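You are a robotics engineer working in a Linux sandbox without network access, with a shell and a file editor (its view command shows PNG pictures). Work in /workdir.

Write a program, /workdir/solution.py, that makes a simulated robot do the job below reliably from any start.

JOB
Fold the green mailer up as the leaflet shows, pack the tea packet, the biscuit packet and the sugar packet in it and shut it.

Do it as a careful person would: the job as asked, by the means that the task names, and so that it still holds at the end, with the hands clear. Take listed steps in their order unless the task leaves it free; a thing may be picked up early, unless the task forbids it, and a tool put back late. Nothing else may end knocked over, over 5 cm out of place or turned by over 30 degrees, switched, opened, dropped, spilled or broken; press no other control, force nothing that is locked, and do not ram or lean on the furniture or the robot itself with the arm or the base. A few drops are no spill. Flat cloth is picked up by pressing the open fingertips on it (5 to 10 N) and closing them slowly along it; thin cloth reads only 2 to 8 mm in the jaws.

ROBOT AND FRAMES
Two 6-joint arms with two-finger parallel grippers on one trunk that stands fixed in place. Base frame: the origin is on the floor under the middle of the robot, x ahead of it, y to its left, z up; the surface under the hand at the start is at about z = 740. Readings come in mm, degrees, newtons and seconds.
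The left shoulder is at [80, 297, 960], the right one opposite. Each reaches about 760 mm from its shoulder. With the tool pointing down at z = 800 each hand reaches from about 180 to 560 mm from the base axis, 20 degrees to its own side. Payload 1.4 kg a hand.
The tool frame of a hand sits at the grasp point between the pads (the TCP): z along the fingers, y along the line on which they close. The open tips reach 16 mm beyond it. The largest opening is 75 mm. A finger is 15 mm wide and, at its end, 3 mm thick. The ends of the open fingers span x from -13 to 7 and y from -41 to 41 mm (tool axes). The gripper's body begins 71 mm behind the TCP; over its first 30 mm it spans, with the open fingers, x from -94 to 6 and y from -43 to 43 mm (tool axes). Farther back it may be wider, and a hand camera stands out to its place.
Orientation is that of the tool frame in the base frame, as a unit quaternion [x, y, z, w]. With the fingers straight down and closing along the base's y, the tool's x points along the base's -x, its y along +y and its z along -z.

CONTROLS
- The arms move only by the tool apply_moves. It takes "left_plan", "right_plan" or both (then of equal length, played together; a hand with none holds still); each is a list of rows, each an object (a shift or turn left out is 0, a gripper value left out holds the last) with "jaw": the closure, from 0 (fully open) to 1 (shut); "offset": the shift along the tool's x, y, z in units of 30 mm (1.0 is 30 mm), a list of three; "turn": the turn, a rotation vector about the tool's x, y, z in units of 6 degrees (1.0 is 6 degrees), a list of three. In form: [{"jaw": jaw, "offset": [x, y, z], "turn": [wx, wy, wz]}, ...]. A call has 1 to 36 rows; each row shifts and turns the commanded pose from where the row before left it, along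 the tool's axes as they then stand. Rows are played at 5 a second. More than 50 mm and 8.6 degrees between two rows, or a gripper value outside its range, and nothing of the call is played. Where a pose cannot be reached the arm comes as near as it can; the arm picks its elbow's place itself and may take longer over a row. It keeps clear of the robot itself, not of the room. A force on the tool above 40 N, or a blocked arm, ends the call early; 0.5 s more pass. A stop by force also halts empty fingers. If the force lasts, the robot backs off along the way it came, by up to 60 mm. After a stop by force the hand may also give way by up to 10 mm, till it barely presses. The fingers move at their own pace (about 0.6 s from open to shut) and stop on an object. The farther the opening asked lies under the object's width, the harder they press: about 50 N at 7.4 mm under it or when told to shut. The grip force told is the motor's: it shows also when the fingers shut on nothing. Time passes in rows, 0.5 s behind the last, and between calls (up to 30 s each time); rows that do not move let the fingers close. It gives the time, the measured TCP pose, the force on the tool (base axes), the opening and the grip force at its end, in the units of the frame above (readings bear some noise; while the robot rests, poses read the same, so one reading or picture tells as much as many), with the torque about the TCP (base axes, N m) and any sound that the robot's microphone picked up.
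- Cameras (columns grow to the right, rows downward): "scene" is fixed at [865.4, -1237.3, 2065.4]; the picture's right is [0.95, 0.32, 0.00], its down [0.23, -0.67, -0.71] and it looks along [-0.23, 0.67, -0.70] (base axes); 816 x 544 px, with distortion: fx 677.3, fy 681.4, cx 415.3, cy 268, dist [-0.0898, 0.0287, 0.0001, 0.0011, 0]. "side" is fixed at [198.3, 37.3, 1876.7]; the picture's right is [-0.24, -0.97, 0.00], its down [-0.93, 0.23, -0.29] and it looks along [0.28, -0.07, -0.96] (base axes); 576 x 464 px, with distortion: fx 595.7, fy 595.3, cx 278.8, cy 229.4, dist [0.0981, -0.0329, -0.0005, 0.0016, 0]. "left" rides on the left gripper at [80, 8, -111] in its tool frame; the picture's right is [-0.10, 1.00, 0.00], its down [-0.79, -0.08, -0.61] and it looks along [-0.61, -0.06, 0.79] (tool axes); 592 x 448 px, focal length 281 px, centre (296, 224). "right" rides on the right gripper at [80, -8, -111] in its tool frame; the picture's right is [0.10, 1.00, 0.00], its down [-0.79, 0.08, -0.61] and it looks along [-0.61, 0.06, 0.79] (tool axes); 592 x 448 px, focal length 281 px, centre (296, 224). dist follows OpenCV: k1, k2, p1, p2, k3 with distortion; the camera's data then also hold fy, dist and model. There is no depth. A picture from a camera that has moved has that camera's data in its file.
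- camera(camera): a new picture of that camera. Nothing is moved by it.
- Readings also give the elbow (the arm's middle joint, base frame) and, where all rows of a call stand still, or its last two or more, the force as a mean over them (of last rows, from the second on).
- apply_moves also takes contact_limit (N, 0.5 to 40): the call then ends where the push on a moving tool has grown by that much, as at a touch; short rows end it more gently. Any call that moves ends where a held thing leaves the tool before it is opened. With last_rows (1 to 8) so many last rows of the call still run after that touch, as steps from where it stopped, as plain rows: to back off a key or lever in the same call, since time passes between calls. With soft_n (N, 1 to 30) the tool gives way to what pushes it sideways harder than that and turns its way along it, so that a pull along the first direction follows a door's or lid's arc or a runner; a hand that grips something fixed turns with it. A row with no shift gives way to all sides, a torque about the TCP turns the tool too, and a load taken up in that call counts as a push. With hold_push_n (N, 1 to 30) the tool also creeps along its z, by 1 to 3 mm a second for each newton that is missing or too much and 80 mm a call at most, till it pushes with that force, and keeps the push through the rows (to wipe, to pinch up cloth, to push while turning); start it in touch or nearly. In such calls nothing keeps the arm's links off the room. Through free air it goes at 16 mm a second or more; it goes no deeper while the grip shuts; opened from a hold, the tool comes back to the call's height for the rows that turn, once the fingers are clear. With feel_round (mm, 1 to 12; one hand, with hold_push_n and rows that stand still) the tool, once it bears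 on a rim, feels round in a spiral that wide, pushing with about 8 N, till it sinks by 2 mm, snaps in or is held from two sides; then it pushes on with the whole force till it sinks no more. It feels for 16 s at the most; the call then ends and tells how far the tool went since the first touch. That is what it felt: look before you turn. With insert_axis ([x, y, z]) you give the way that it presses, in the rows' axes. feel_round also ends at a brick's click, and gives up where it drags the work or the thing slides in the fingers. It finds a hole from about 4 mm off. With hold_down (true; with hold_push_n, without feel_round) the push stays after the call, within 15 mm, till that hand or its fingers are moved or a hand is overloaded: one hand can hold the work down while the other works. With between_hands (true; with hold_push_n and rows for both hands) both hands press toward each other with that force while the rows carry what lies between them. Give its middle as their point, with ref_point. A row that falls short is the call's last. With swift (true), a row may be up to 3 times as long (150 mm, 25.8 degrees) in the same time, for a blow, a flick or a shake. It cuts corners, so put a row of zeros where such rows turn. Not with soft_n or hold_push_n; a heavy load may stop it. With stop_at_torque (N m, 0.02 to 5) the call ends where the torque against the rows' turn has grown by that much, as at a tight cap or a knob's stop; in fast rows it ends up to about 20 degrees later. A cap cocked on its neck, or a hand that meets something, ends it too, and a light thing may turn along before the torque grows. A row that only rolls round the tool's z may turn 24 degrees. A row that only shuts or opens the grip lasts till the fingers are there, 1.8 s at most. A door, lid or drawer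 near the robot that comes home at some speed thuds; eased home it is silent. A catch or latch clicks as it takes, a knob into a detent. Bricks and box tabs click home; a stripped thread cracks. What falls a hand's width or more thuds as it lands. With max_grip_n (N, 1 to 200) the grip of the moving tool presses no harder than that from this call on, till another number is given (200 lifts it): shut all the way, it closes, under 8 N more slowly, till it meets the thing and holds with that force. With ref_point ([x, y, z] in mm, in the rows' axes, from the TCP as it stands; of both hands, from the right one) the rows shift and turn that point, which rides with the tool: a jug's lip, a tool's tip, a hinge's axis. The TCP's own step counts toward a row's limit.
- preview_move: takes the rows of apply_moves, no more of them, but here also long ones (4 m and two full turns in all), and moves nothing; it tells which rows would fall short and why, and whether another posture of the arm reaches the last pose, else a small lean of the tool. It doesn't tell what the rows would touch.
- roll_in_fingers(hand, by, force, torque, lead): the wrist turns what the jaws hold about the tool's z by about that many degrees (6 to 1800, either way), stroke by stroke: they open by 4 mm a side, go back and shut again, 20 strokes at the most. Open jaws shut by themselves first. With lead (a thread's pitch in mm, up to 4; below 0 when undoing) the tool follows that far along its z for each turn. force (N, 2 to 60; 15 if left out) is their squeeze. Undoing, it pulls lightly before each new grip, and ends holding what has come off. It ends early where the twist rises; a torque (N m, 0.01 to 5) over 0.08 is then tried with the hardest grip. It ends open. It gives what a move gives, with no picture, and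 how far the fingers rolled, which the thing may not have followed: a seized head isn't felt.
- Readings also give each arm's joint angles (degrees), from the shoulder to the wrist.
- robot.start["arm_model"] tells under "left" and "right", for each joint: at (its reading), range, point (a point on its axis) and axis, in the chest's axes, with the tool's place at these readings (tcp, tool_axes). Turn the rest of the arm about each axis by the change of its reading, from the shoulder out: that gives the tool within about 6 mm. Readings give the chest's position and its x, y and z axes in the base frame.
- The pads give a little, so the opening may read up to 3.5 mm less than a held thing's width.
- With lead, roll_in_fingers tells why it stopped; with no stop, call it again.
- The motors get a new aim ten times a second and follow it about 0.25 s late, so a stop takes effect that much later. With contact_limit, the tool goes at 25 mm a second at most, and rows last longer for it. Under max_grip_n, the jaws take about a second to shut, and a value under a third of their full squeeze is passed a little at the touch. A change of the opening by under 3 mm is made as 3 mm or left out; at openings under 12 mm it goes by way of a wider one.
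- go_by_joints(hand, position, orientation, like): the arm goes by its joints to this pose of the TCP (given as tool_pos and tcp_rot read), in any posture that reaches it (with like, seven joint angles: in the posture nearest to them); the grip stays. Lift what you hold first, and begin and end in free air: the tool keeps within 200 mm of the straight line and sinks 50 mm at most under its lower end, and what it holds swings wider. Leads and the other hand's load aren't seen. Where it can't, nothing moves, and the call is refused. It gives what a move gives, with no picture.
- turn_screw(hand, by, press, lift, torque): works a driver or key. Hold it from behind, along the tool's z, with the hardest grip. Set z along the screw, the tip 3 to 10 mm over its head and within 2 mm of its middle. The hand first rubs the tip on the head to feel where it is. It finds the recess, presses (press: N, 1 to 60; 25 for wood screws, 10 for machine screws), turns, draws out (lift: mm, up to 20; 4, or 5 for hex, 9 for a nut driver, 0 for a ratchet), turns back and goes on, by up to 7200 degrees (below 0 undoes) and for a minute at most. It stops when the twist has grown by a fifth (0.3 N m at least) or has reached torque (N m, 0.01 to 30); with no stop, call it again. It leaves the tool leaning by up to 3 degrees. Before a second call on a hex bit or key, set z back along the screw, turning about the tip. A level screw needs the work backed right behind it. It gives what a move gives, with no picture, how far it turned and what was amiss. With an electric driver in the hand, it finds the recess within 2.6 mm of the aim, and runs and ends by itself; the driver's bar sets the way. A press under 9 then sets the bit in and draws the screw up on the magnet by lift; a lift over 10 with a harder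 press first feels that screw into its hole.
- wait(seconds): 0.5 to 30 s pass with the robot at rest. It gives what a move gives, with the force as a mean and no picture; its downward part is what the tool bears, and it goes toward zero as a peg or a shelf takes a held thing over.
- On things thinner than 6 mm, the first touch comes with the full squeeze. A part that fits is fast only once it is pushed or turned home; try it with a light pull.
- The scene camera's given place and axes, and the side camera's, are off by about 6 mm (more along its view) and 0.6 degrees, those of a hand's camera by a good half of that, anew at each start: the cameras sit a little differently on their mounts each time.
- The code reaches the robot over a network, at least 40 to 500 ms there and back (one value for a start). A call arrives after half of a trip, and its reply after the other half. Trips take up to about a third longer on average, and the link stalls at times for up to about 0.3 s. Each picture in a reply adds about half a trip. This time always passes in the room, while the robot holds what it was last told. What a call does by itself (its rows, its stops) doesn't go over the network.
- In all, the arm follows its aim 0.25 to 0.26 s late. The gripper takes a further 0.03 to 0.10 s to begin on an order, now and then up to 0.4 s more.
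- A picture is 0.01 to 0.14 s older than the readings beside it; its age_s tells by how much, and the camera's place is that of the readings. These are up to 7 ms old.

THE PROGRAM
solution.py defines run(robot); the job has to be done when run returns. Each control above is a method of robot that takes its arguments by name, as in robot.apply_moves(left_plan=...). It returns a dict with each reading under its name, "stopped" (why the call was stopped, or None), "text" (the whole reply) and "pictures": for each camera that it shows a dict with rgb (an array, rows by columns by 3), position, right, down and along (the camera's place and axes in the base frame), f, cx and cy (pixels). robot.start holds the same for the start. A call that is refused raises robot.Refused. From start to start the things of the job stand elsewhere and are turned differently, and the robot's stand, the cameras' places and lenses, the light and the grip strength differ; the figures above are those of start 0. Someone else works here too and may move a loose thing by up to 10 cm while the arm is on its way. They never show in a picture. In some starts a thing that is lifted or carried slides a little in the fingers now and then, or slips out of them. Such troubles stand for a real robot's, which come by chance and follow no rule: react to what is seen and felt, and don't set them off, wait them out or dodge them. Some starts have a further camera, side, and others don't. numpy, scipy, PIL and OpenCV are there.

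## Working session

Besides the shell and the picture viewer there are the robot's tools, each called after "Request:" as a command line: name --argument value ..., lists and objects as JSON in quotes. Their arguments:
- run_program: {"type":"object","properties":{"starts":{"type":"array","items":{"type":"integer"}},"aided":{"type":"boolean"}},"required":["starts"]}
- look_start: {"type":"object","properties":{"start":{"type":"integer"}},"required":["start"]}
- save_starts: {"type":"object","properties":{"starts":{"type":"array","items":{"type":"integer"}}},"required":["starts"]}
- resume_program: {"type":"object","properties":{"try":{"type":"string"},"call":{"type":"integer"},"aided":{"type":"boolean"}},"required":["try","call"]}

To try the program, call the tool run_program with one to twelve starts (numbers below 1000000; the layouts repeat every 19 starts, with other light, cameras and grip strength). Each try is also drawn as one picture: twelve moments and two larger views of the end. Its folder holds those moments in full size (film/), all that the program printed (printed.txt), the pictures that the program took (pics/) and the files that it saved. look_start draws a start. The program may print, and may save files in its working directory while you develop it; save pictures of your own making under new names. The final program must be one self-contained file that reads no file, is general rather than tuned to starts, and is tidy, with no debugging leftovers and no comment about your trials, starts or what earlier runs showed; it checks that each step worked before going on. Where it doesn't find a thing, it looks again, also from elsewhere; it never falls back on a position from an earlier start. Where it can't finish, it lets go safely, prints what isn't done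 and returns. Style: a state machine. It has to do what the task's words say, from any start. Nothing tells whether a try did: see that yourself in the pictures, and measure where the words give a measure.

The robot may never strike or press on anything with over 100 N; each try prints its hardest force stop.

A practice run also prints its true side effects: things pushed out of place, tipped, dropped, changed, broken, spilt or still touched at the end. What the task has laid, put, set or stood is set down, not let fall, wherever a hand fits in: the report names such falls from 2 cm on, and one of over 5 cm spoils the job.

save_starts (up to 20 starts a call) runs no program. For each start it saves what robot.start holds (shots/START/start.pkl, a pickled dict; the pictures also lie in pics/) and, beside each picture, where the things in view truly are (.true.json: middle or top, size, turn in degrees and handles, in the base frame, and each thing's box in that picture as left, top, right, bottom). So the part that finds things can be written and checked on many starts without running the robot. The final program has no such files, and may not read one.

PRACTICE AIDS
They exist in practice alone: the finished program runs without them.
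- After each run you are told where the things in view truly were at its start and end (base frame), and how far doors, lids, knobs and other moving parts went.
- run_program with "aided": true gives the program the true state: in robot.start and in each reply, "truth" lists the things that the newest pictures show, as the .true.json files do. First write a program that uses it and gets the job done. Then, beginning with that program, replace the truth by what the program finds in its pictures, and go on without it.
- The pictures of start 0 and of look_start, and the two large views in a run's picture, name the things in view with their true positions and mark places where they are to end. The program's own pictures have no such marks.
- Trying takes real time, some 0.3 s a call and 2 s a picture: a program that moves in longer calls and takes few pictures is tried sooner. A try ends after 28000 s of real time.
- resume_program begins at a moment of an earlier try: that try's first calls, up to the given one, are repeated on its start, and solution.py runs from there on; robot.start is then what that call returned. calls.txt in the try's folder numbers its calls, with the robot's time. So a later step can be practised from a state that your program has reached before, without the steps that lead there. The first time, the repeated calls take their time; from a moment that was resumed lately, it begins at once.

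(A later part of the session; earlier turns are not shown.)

```bash
cd /workdir; python3 -c "
from PIL import Image
ims=[Image.open(f'shots/{s}/pics/000_scene.png') for s in range(19)]
print([i.size for i in ims])
for k in range(0,19,6):
    W=Image.new('RGB',(816*2,544*3))
    for j,im in enumerate(ims[k:k+6]): W.paste(im,((j%2)*816,(j//2)*544))
    W.save(f'tmp/sc{k}.png')
"
```

```text
[(816, 544), (816, 544), (816, 544), (816, 544), (816, 544), (816, 544), (816, 544), (816, 544), (816, 544), (816, 544), (816, 544), (816, 544), (816, 544), (816, 544), (816, 544), (816, 544), (816, 544), (816, 544), (816, 544)]
```

View /workdir/tmp/sc0.png

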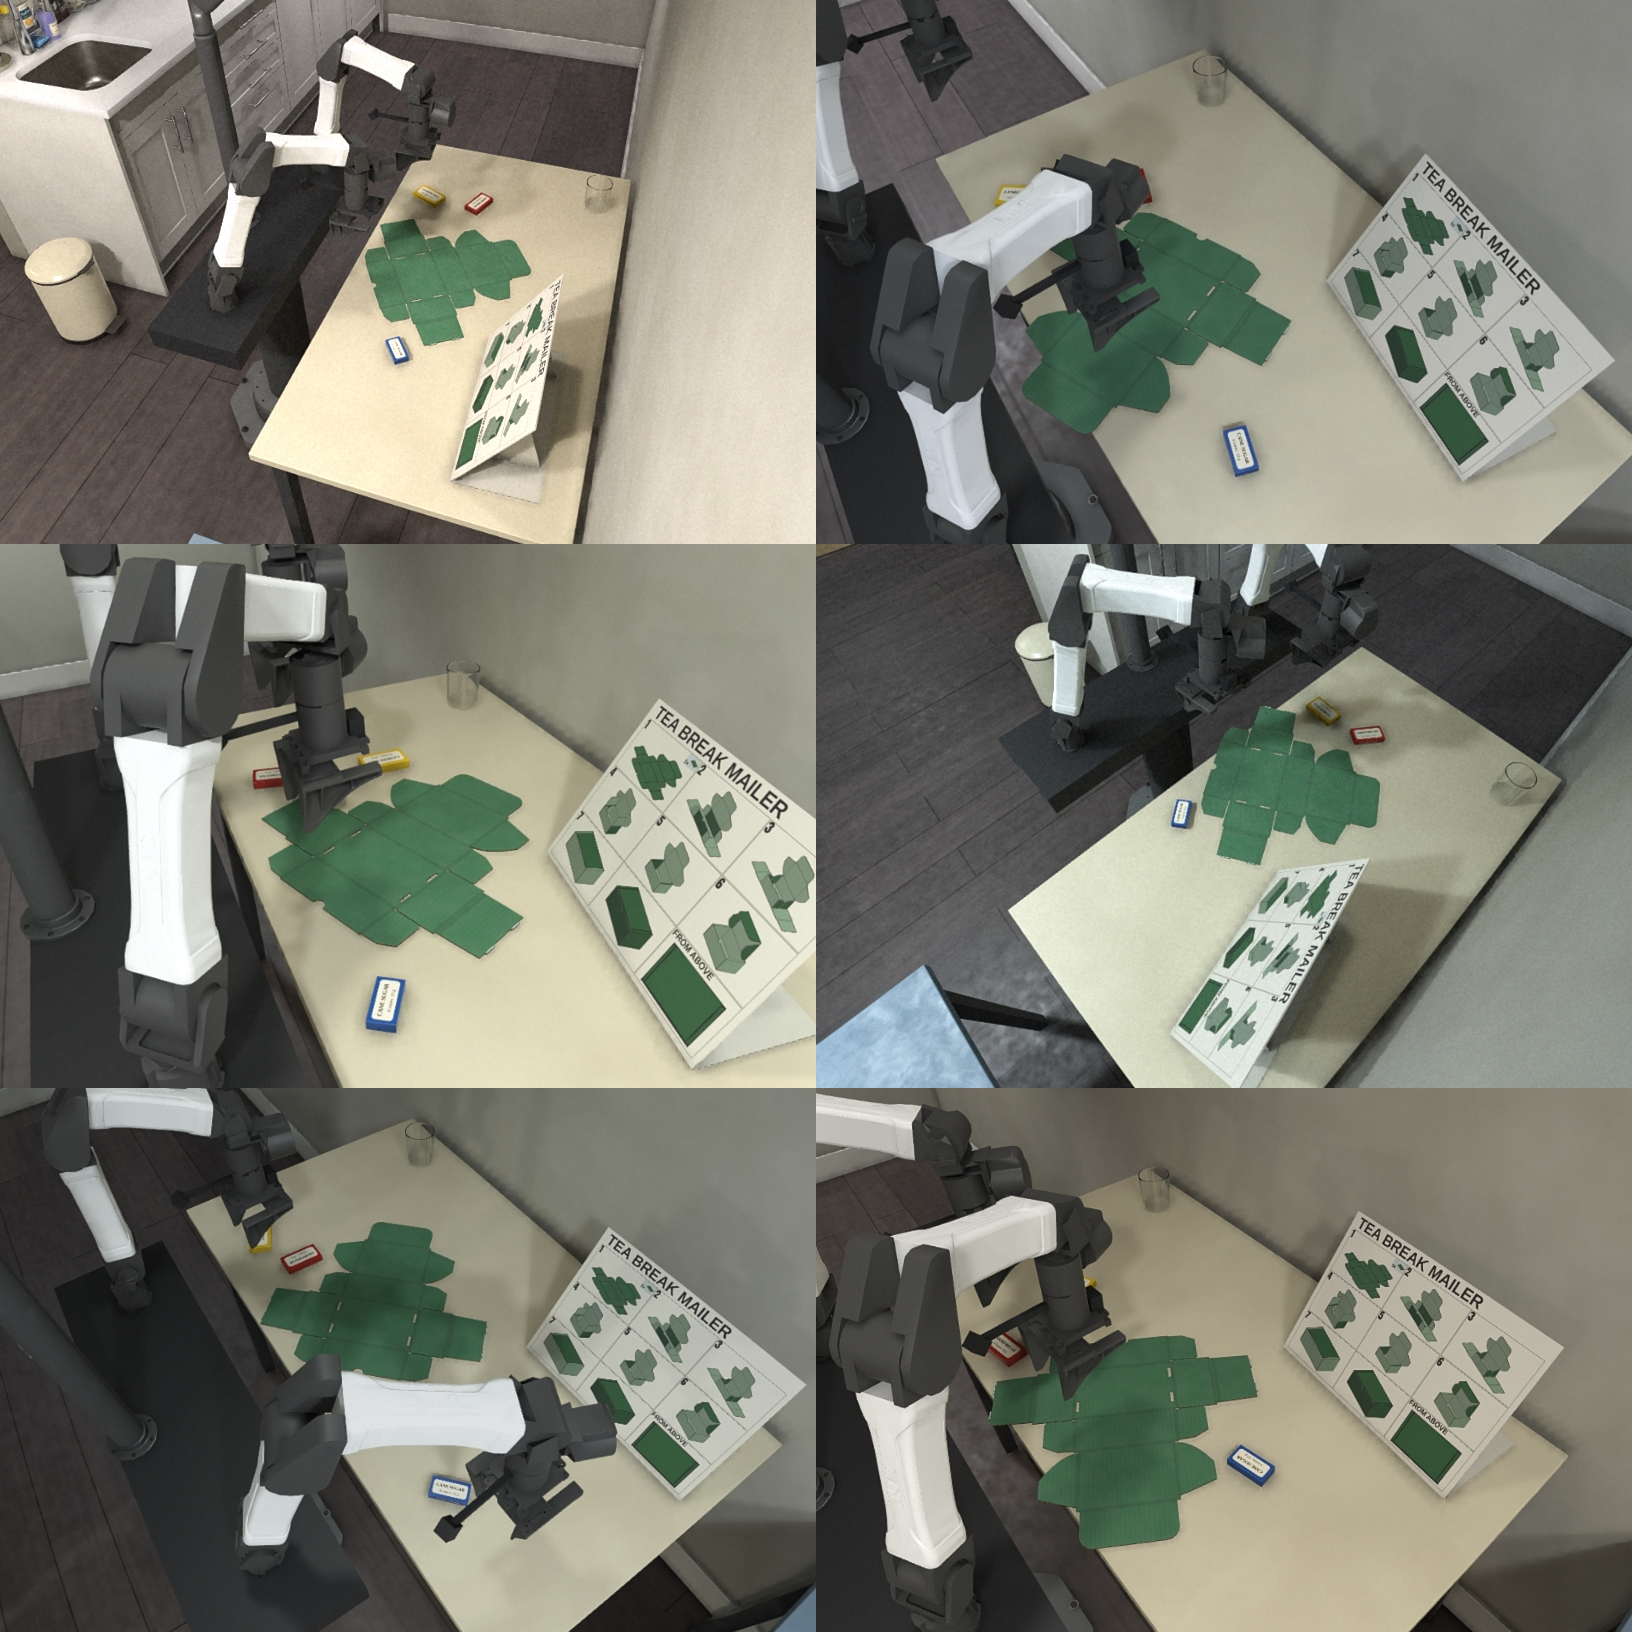

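View /workdir/tmp/sc6.png

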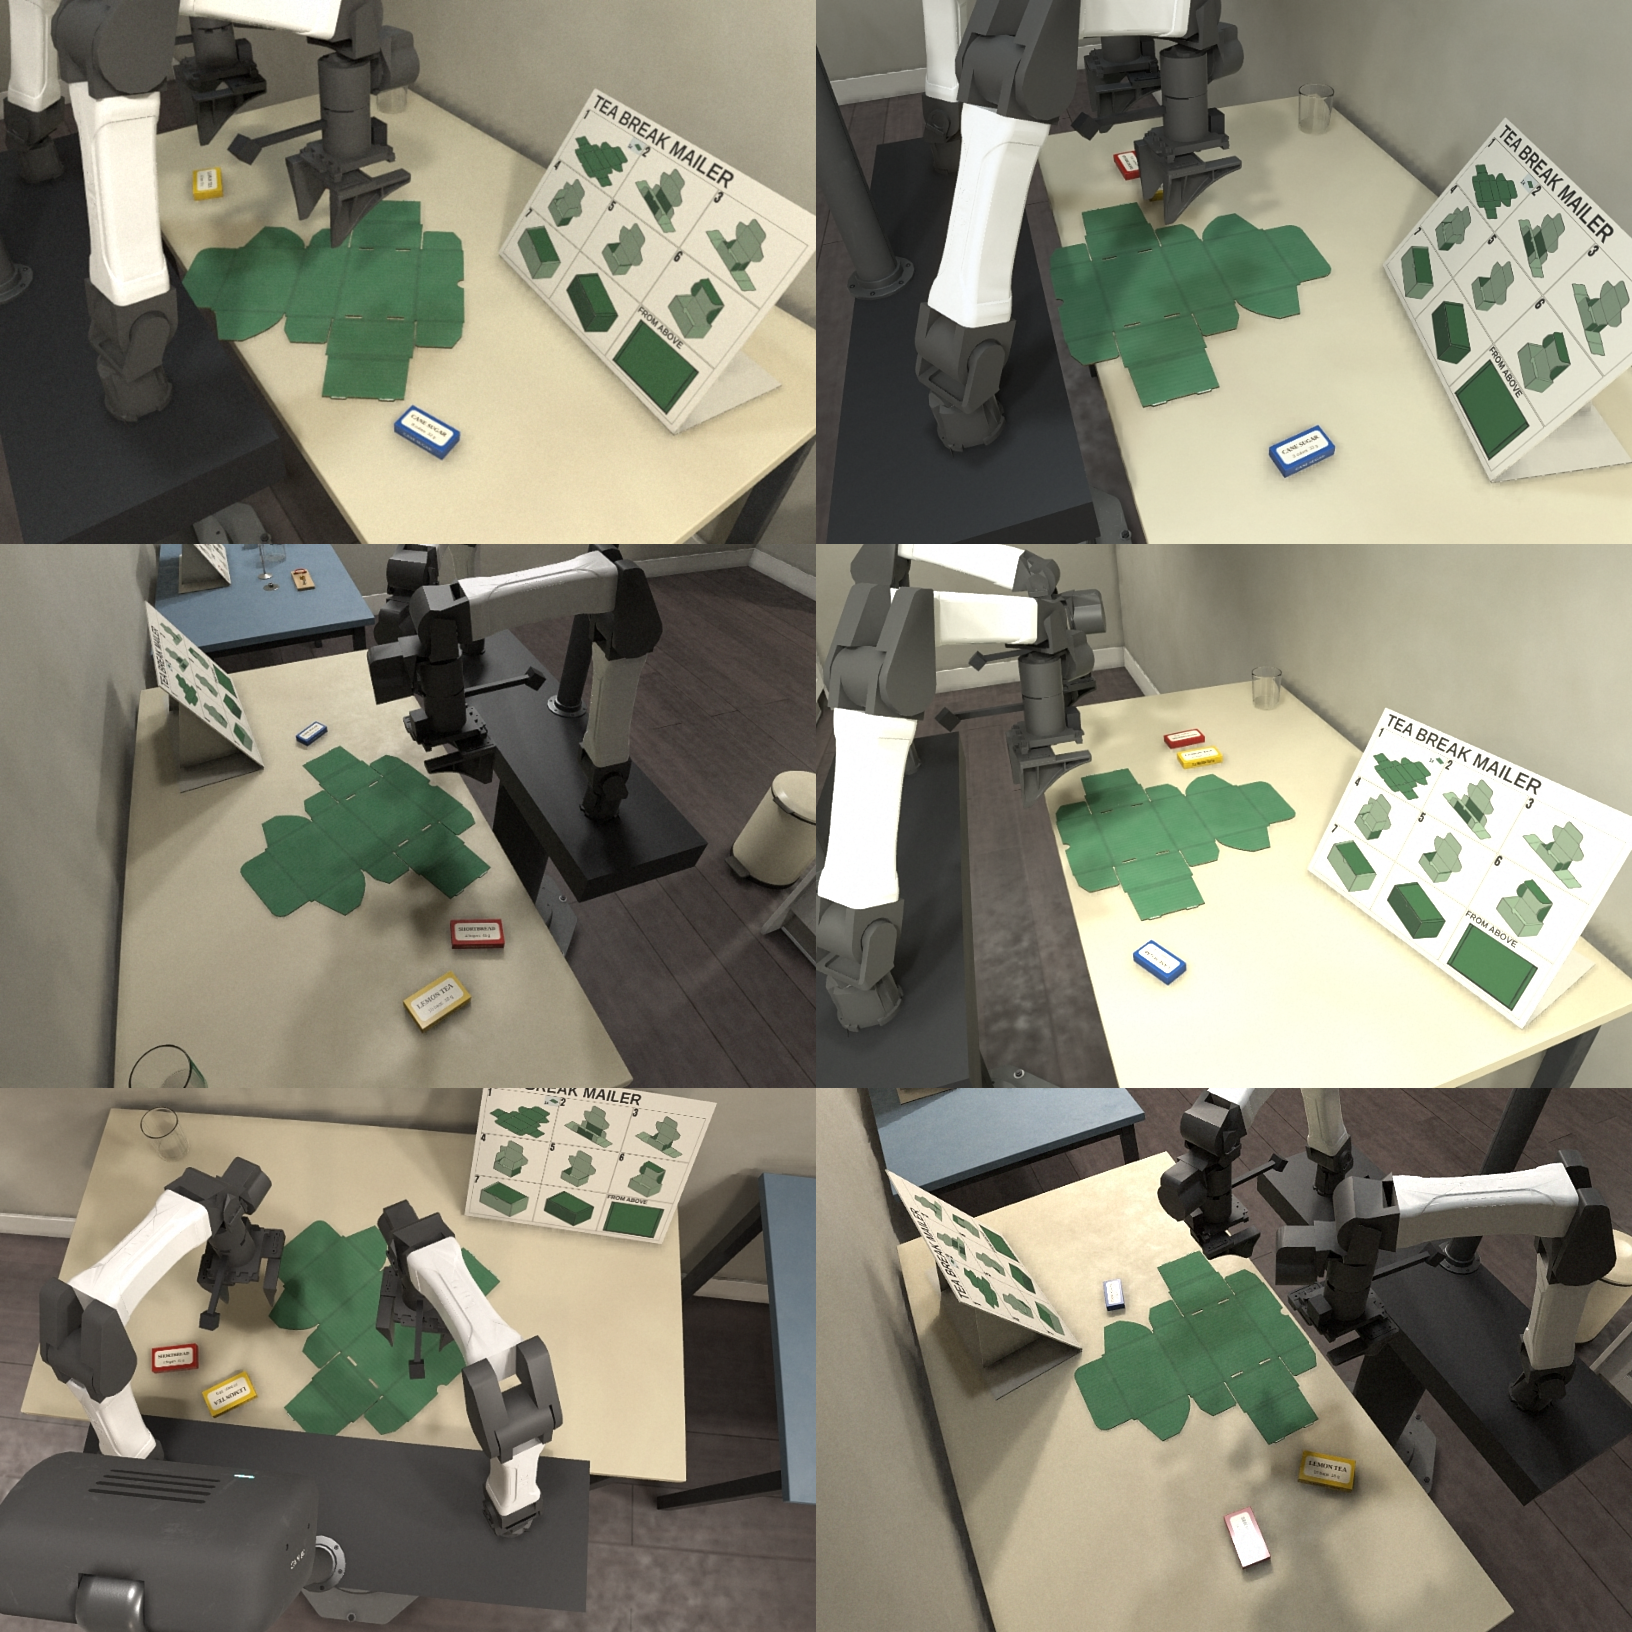

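View /workdir/tmp/sc12.png

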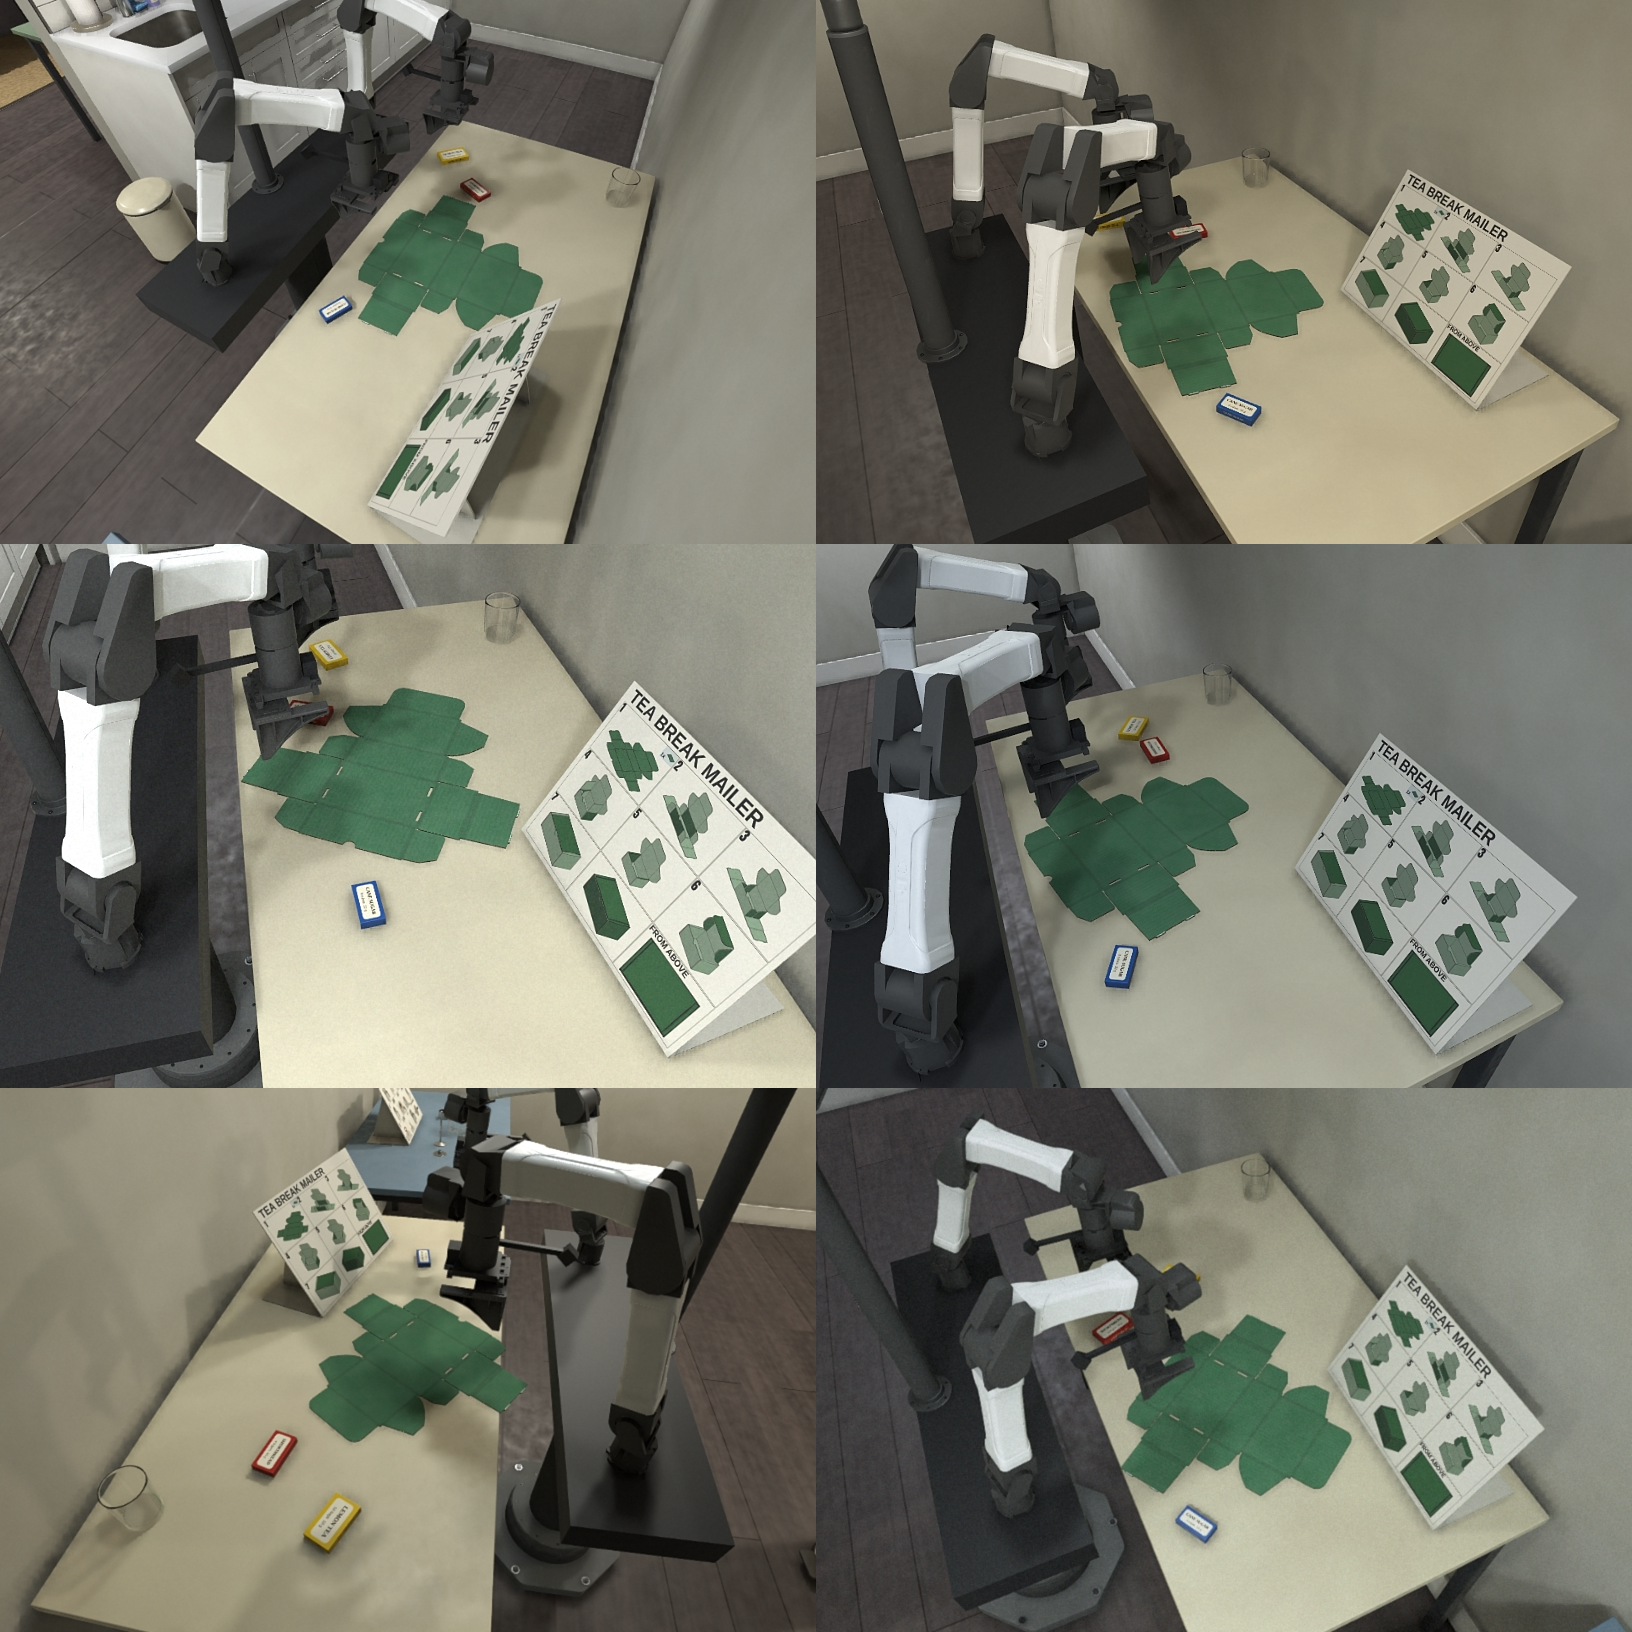

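```bash
cd /workdir; cat > dev/common.py <<'E'
import pickle,json,numpy as np,cv2
def load(s): return pickle.load(open(f'/workdir/shots/{s}/start.pkl','rb'))
def truth(s):
    st=load(s); th={}
    for c in st['pictures']:
        for t in json.load(open(f'/workdir/shots/{s}/pics/000_{c}.true.json'))['things']: th[t['name']]=t
    return th
def proj(cam,P):
    P=np.asarray(P,float); d=P-np.asarray(cam['position'])
    x=d@np.asarray(cam['right']);y=d@np.asarray(cam['down']);z=d@np.asarray(cam['along'])
    x=x/z;y=y/z
    if cam.get('dist') is not None:
        k1,k2,p1,p2,k3=cam['dist']; r2=x*x+y*y; g=1+k1*r2+k2*r2*r2+k3*r2**3
        x,y=x*g+2*p1*x*y+p2*(r2+2*x*x), y*g+p1*(r2+2*y*y)+2*p2*x*y
    return np.stack([cam['f']*x+cam['cx'],cam.get('fy',cam['f'])*y+cam['cy']],-1)
def rect(cam,c,yaw,xr,yr,res=1.0,z=743):
    xs=np.arange(xr[0],xr[1],res); ys=np.arange(yr[1],yr[0],-res)
    X,Y=np.meshgrid(xs,ys); a=np.radians(yaw)
    P=np.stack([c[0]+X*np.cos(a)-Y*np.sin(a),c[1]+X*np.sin(a)+Y*np.cos(a),np.full_like(X,z)],-1)
    uv=proj(cam,P).astype(np.float32)
    return cv2.remap(cam['rgb'],uv[...,0],uv[...,1],cv2.INTER_CUBIC)
E
python3 - <<'E'
import sys; sys.path.insert(0,'dev')
from common import *
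from PIL import Image
im=load(7)['pictures']['scene']['rgb']
im=load(6)['pictures']['scene']['rgb']
src=np.float32([[595,89],[812,244],[672,432],[499,254]])
M=cv2.getPerspectiveTransform(src,np.float32([[0,0],[1300,0],[1300,1000],[0,1000]]))
Image.fromarray(cv2.warpPerspective(im,M,(1300,1000),flags=cv2.INTER_CUBIC)).save('tmp/leaf.png')
s=8;t=truth(s)['green mailer']
Image.fromarray(rect(load(s)['pictures']['scene'],t['centre'],t['yaw'],(-280,280),(-170,370),0.4)).save('tmp/rect.png')
for s in [1,7]:
    print(s)
    th=truth(s);t=th['green mailer'];a=np.radians(t['yaw']);R=np.array([[np.cos(a),np.sin(a),0],[-np.sin(a),np.cos(a),0],[0,0,1]])
    for n,v in th.items():
        if 'pivot' in v: print(n,'c',(R@(np.array(v['centre'])-t['centre'])).round(1),'p',(R@(np.array(v['pivot'])-t['centre'])).round(1),'ax',(R@v['axis']).round(2),v['shut_open'],[(R@(np.array(h)-t['centre'])).round(1) for h in v.get('handles',[])])
E
```

```text
1
green mailer lid c [ -1.1 189.5   0. ] p [ -0.6 131.7   0. ] ax [1.   0.01 0.  ] [90.0, 0.0] []
green mailer tuck flap c [ -1.8 279.9   0. ] p [ -1.9 246.3   0. ] ax [1.   0.01 0.  ] [90.0, 0.0] [array([ -2., 305.,   0.])]
green mailer left lid wing c [-110.3  188.     0. ] p [-83.4 187.5   0. ] ax [-0.01  1.    0.  ] [90.0, 0.0] [array([-139.2,  199.2,    0. ])]
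green mailer back wall c [-0.6 95.9  0. ] p [-0.1 58.7  0. ] ax [1.   0.01 0.  ] [90.0, 0.0] []
green mailer left back ear c [-116.9   93.1    0. ] p [-90.7  96.1   0. ] ax [-0.01  1.    0.  ] [90.0, 0.0] [array([-138.2,   89.1,    0. ])]
green mailer right lid wing c [107.8 190.    0. ] p [ 81.  188.3   0. ] ax [ 0.01 -1.    0.  ] [90.0, 0.0] [array([136.6, 201.6,   0. ])]
green mailer right back ear c [115.1  94.5   0. ] p [89. 97.  0.] ax [ 0.01 -1.    0.  ] [90.0, 0.0] [array([136.4,  90.9,   0. ])]
green mailer left outer wall c [-129.9   -1.4    0. ] p [-93.6  -0.5   0. ] ax [-0.01  1.    0.  ] [90.0, 0.0] []
green mailer left wall top c [-169.8   -0.7    0. ] p [-166.6   -1.     0. ] ax [-0.01  1.    0.  ] [90.0, 0.0] []
green mailer left inner wall c [-209.2   -1.4    0. ] p [-173.3   -1.4    0. ] ax [-0.01  1.    0.  ] [90.0, 0.0] [array([-237.4,   -1.3,    0. ])]
green mailer right outer wall c [129.5   0.4   0. ] p [93.6  0.5  0. ] ax [ 0.01 -1.    0.  ] [90.0, 0.0] []
7
green mailer right outer wall c [130.    0.3   0. ] p [94.   0.6  0. ] ax [-0. -1.  0.] [90.0, 0.0] []
green mailer right back ear c [116.4  95.    0. ] p [90.3 96.6  0. ] ax [-0. -1.  0.] [90.0, 0.0] [array([137.4,  90.4,   0. ])]
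green mailer right wall top c [170.   1.   0.] p [167.    0.9   0. ] ax [-0. -1.  0.] [90.0, 0.0] []
green mailer back wall c [ 0.3 96.   0. ] p [-0. 59.  0.] ax [ 1. -0.  0.] [90.0, 0.0] []
green mailer left outer wall c [-130.     0.7    0. ] p [-93.    0.4   0. ] ax [0. 1. 0.] [90.0, 0.0] []
green mailer left wall top c [-1.69e+02  1.00e-01  0.00e+00] p [-1.66e+02  1.00e-01  0.00e+00] ax [0. 1. 0.] [90.0, 0.0] []
green mailer right front ear c [116.7 -94.    0. ] p [ 90.7 -95.4   0. ] ax [-0. -1.  0.] [90.0, 0.0] [array([137.6, -89.6,   0. ])]
green mailer right inner wall c [209.    0.6   0. ] p [173.   1.   0.] ax [-0. -1.  0.] [90.0, 0.0] [array([238. ,   1.2,   0. ])]
green mailer left inner wall c [-209.     0.4    0. ] p [-173.   -0.    0.] ax [0. 1. 0.] [90.0, 0.0] [array([-2.37e+02, -1.00e-01,  0.00e+00])]
green mailer left front ear c [-116.4  -94.     0. ] p [-89.3 -95.6   0. ] ax [0. 1. 0.] [90.0, 0.0] [array([-136.4,  -90.4,    0. ])]
green mailer front wall c [  0.7 -95.    0. ] p [  0. -59.   0.] ax [-1.  0.  0.] [90.0, 0.0] []
```

View /workdir/tmp/leaf.png

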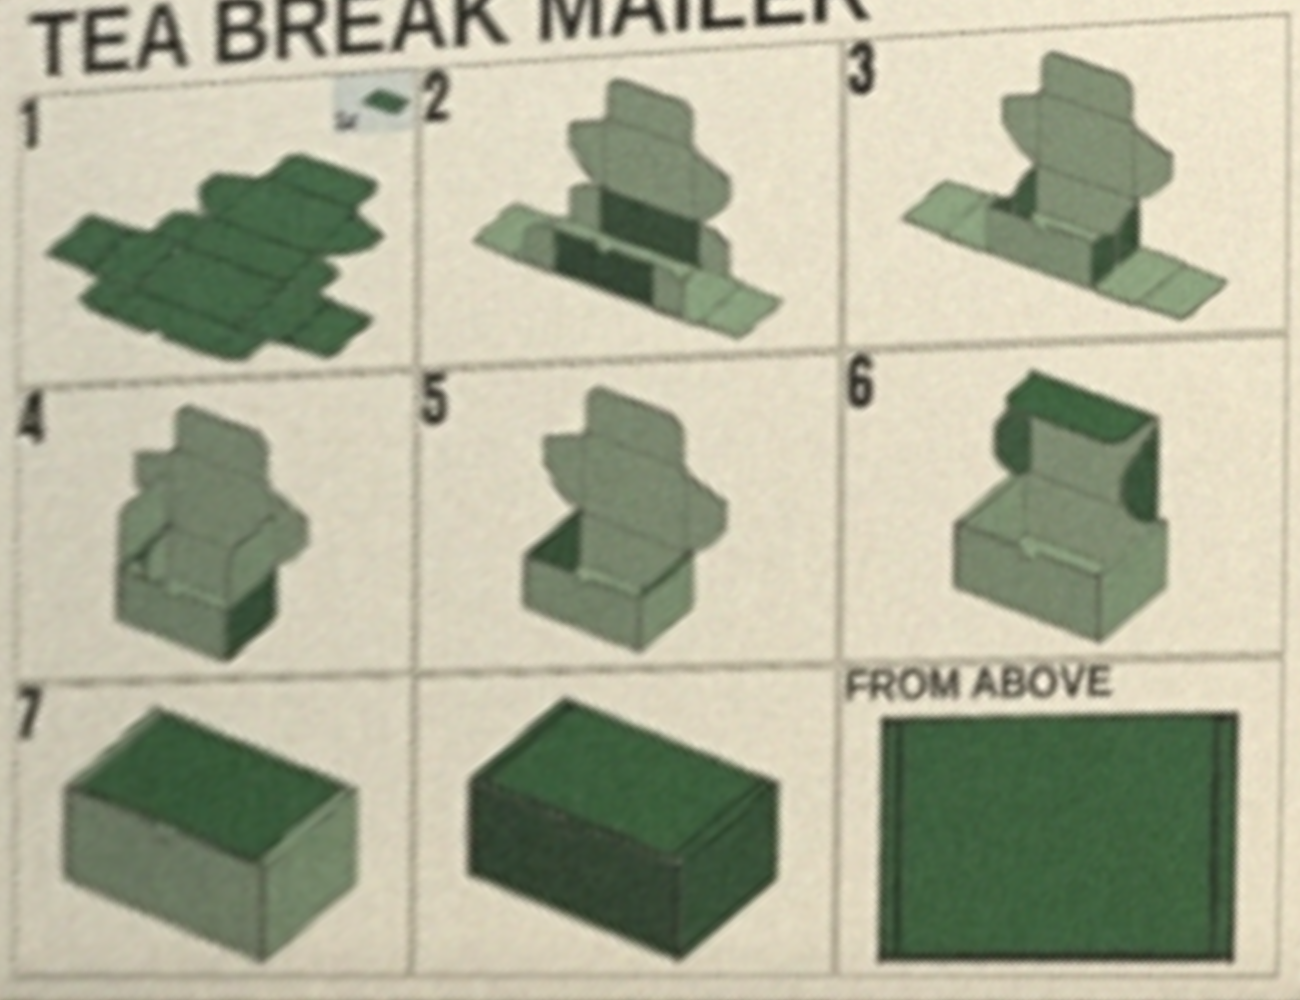

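View /workdir/tmp/rect.png

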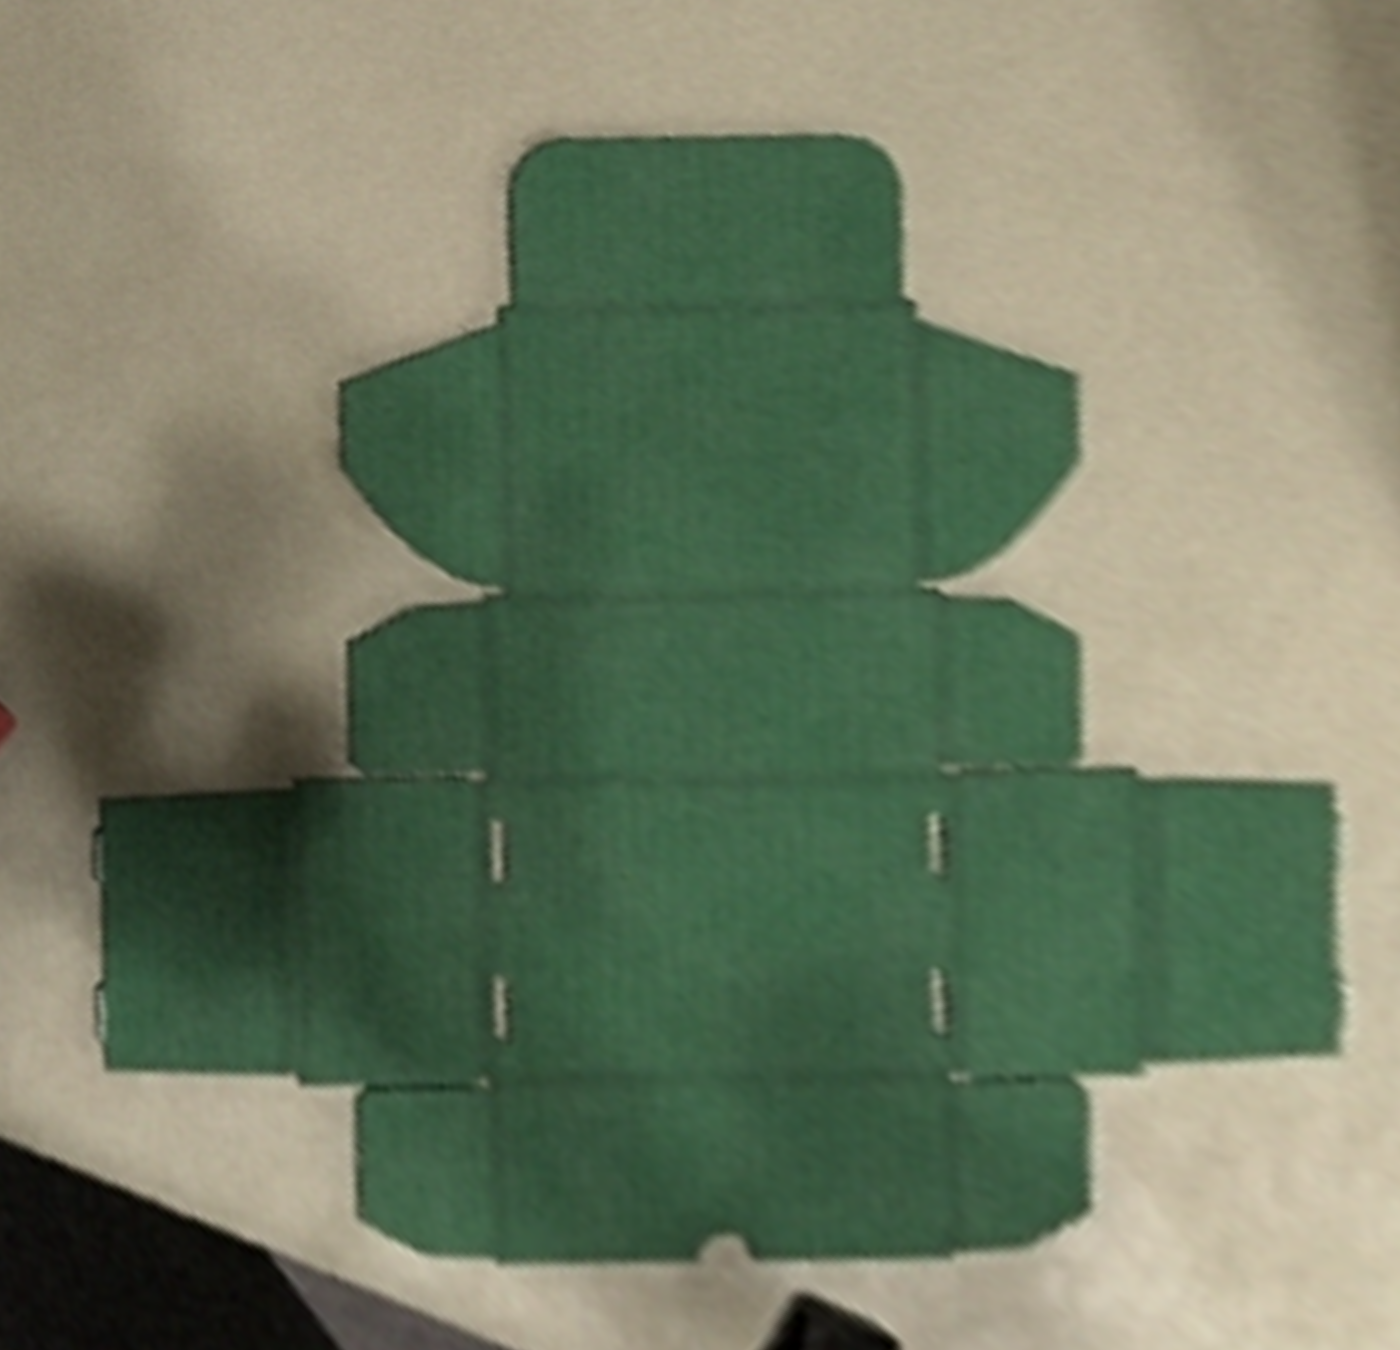

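```bash
cd /workdir; cat > solution.py <<'E'
import os, time, numpy as np
def show(tag, r, h='right'):
    print(tag, r['t'], r[h+'_tool_pos'], r[h+'_tcp_rot'], r[h+'_force'], r[h+'_grip_width'], r['stopped'], list(r['pictures']), round(time.time()-T0,1))
def run(robot):
    global T0
    T0=time.time()
    print(os.getcwd(), os.listdir('.'))
    show('start', robot.start)
    z={'offset':[0,0,0]}
    for i in range(2):
        r=robot.apply_moves(right_plan=[z]); show('zero', r)
    print(r['text']); print(r.keys())
    r=robot.apply_moves(right_plan=[{'offset':[-1,0,0],'jaw':1}]*3); show('x+90', r)
    r=robot.apply_moves(right_plan=[z]); show('zero', r)
    r=robot.apply_moves(right_plan=[{'offset':[0,0,1]}]*3); show('down90', r)
    r=robot.apply_moves(right_plan=[z]); show('zero', r)
    for i in range(4):
        r=robot.apply_moves(right_plan=[{'offset':[0,0,0.1]}]); show('down3', r)
    for i in range(4):
        r=robot.apply_moves(right_plan=[{'offset':[0,0,-0.1]}]); show('up3', r)
    for i in range(4):
        r=robot.apply_moves(right_plan=[{'offset':[0,0.1,0]}]); show('y3', r)
    for i in range(4):
        r=robot.apply_moves(right_plan=[{'offset':[0,-0.1,0]}]); show('y-3', r)
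    r=robot.apply_moves(right_plan=[z]*20); show('zero20', r)
    r=robot.camera(camera='right'); print(r.keys(), r['text']); 
    print(robot.preview_move(right_plan=[{'offset':[-10,0,0]}])['text'])
    r=robot.apply_moves(right_plan=[{'offset':[0,0,0.2]}]*30,contact_limit=4); show('touch', r); print(r['text'])
    r=robot.wait(seconds=1); show('wait', r)
    r=robot.camera(camera='right')
    r=robot.camera(camera='scene')
    print(r.get('truth'))
E
```

```text
(no output)
```

Request:
run_program --starts '[0]' --aided true

```text
start 0: the program ran to its end; ended at 31 s after 29 calls; force stops 0; side effects: tp box front is still touched; picture: runs/002_start0/film.png
truly, at the start (base frame, mm): green mailer middle [449.0, 50.0, 741.0], turned -57.0 degrees; tea packet middle [373.0, 398.0, 748.0], turned -24.0 degrees; green mailer inside top [452.0, 53.0, 743.0], turned -57.0 degrees; biscuit packet middle [532.0, 409.0, 748.0], turned -113.0 degrees; sugar packet middle [481.0, -223.0, 748.0], turned -51.0 degrees; green mailer front wall middle [370.0, -2.0, 741.0], turned to -0.0 degrees (shut 90.0, open 0.0); green mailer left inner wall middle [334.0, 225.0, 741.0], turned to 0.0 degrees (shut 90.0, open 0.0); green mailer left wall top middle [356.0, 192.0, 741.0], turned to 0.0 degrees (shut 90.0, open 0.0); green mailer left front ear middle [306.0, 96.0, 741.0], turned to -0.0 degrees (shut 90.0, open 0.0); green mailer left outer wall middle [377.0, 159.0, 741.0], turned to -0.0 degrees (shut 90.0, open 0.0); green mailer right front ear middle [435.0, -99.0, 741.0], turned to -0.0 degrees (shut 90.0, open 0.0); green mailer left back ear middle [464.0, 199.0, 741.0], turned to 0.0 degrees (shut 90.0, open 0.0); green mailer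 left lid wing middle [547.0, 246.0, 741.0], turned to 0.0 degrees (shut 90.0, open 0.0); green mailer right outer wall middle [521.0, -58.0, 741.0], turned to -0.0 degrees (shut 90.0, open 0.0); green mailer back wall middle [529.0, 103.0, 741.0], turned to -0.0 degrees (shut 90.0, open 0.0); green mailer right wall top middle [543.0, -91.0, 741.0], turned to 0.0 degrees (shut 90.0, open 0.0)
truly, at the end (base frame, mm): green mailer middle [449.0, 50.0, 741.0], turned -57.0 degrees; tea packet middle [373.0, 398.0, 748.0], turned -24.0 degrees; green mailer inside top [452.0, 53.0, 743.0], turned -57.0 degrees; biscuit packet middle [532.0, 409.0, 748.0], turned -113.0 degrees; sugar packet middle [481.0, -223.0, 748.0], turned -51.0 degrees; green mailer front wall middle [370.0, -2.0, 741.0], turned to -0.0 degrees (shut 90.0, open 0.0); green mailer right front ear middle [435.0, -99.0, 742.0], turned to 0.0 degrees (shut 90.0, open 0.0); green mailer left front ear middle [306.0, 96.0, 742.0], turned to 0.0 degrees (shut 90.0, open 0.0); green mailer right outer wall middle [521.0, -58.0, 741.0], turned to 0.0 degrees (shut 90.0, open 0.0); green mailer right wall top middle [543.0, -91.0, 742.0], turned to -0.0 degrees (shut 90.0, open 0.0); green mailer left outer wall middle [377.0, 159.0, 741.0], turned to -0.0 degrees (shut 90.0, open 0.0); green mailer back wall middle [529.0, 103.0, 741.0], turned to -0.0 degrees (shut 90.0, open 0.0); green mailer right inner wall middle [564.0, -124.0, 741.0], turned to -0.0 degrees (shut 90.0, open 0.0); green mailer left wall top middle [356.0, 192.0, 741.0], turned to 0.0 degrees (shut 90.0, open 0.0); green mailer right back ear middle [592.0, 5.0, 741.0], turned to 0.0 degrees (shut 90.0, open 0.0); green mailer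 left inner wall middle [334.0, 225.0, 741.0], turned to 0.0 degrees (shut 90.0, open 0.0)
truly, parts that move: green mailer front wall turns from 90 (shut) to 0 (open) degrees: -0 at the start, -0 to -0 on the way, -0 at the end; green mailer left inner wall turns from 90 (shut) to 0 (open) degrees: 0 at the start, 0 to 0 on the way, 0 at the end; green mailer left wall top turns from 90 (shut) to 0 (open) degrees: 0 at the start, 0 to 0 on the way, 0 at the end; green mailer left front ear turns from 90 (shut) to 0 (open) degrees: -0 at the start, -0 to -0 on the way, 0 at the end; green mailer left outer wall turns from 90 (shut) to 0 (open) degrees: -0 at the start, -0 to -0 on the way, -0 at the end; green mailer right front ear turns from 90 (shut) to 0 (open) degrees: -0 at the start, -0 to -0 on the way, 0 at the end; green mailer left back ear turns from 90 (shut) to 0 (open) degrees: 0 at the start, 0 to 0 on the way, 0 at the end; green mailer left lid wing turns from 90 (shut) to 0 (open) degrees: 0 at the start, 0 to 0 on the way, 0 at the end
0], 'size': [88.0, 48.0, 16.0], 'yaw': -113.0, 'tilt': 0, 'foot_top_z': [740.0, 756.0]}, {'name': 'sugar packet', 'centre': [481.0, -223.0, 748.0], 'size': [72.0, 38.0, 16.0], 'yaw': -51.0, 'tilt': 0, 'foot_top_z': [740.0, 756.0]}, {'name': 'green mailer front wall', 'centre': [370.0, -2.0, 741.0], 'moves': 'turns', 'axis': [-0.55, 0.83, 0.0], 'pivot': [400.0, 18.0, 741.0], 'now': -0.0, 'shut_open': [90.0, 0.0]}, {'name': 'green mailer right front ear', 'centre': [435.0, -99.0, 742.0], 'handles': [[449.0, -114.0, 742.0]], 'moves': 'turns', 'axis': [-0.83, -0.55, 0.0], 'pivot': [418.0, -78.0, 741.0], 'now': 0.0, 'shut_open': [90.0, 0.0]}, {'name': 'green mailer left front ear', 'centre': [306.0, 96.0, 742.0], 'handles':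 [[298.0, 115.0, 742.0]], 'moves': 'turns', 'axis': [0.83, 0.55, 0.0], 'pivot': [319.0, 72.0, 741.0], 'now': 0.0, 'shut_open': [90.0, 0.0]}, {'name': 'green mailer right outer wall', 'centre': [521.0, -58.0, 741.0], 'moves': 'turns', 'axis': [-0.83, -0.55, 0.0], 'pivot': [501.0, -27.0, 741.0], 'now': 0.0, 'shut_open': [90.0, 0.0]}, {'name': 'green mailer right wall top', 'centre': [543.0, -91.0, 742.0], 'moves': 'turns', 'axis': [-0.83, -0.55, 0.0], 'pivot': [541.0, -88.0, 742.0], 'now': -0.0, 'shut_open': [90.0, 0.0]}, {'name': 'green mailer left outer wall', 'centre': [377.0, 159.0, 741.0], 'moves': 'turns', 'axis': [0.83, 0.55, 0.0], 'pivot': [398.0, 128.0, 741.0], 'now': -0.0, 'shut_open': [90.0, 0.0]}, {'name': 'green mailer back wall', 'centre': [529.0, 103.0, 741.0], 'moves': 'turns', 'axis': [0.55, -0.83, 0.0], 'pivot': [498.0, 83.0, 741.0], 'now': -0.0, 'shut_open': [90.0, 0.0]}, {'name': 'green mailer right inner wall', 'centre': [564.0, -124.0, 741.0], 'handles': [[580.0, -148.0, 741.0]], 'moves': 'turns', 'axis': [-0.83, -0.55, 0.0], 'pivot': [545.0, -94.0, 742.0], 'now': -0.0, 'shut_open': [90.0, 0.0]}, {'name': 'green mailer left wall top', 'centre': [356.0, 192.0, 741.0], 'moves': 'turns', 'axis': [0.83, 0.55, 0.0], 'pivot': [357.0, 189.0, 741.0], 'now': 0.0, 'shut_open': [90.0, 0.0]}, {'name': 'green mailer right back ear', 'centre': [592.0, 5.0, 741.0], 'handles': [[600.0, -14.0, 741.0]], 'moves': 'turns', 'axis': [-0.83, -0.55, 0.0], 'pivot': [579.0, 28.0, 741.0], 'now': 0.0, 'shut_open': [90.0, 0.0]}, {'name': 'green mailer left inner wall', 'centre': [334.0, 225.0, 741.0], 'handles': [[318.0, 248.0, 741.0]], 'moves': 'turns', 'axis': [0.83, 0.55, 0.0], 'pivot': [354.0, 195.0, 741.0], 'now': 0.0, 'shut_open': [90.0, 0.0]}]
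```

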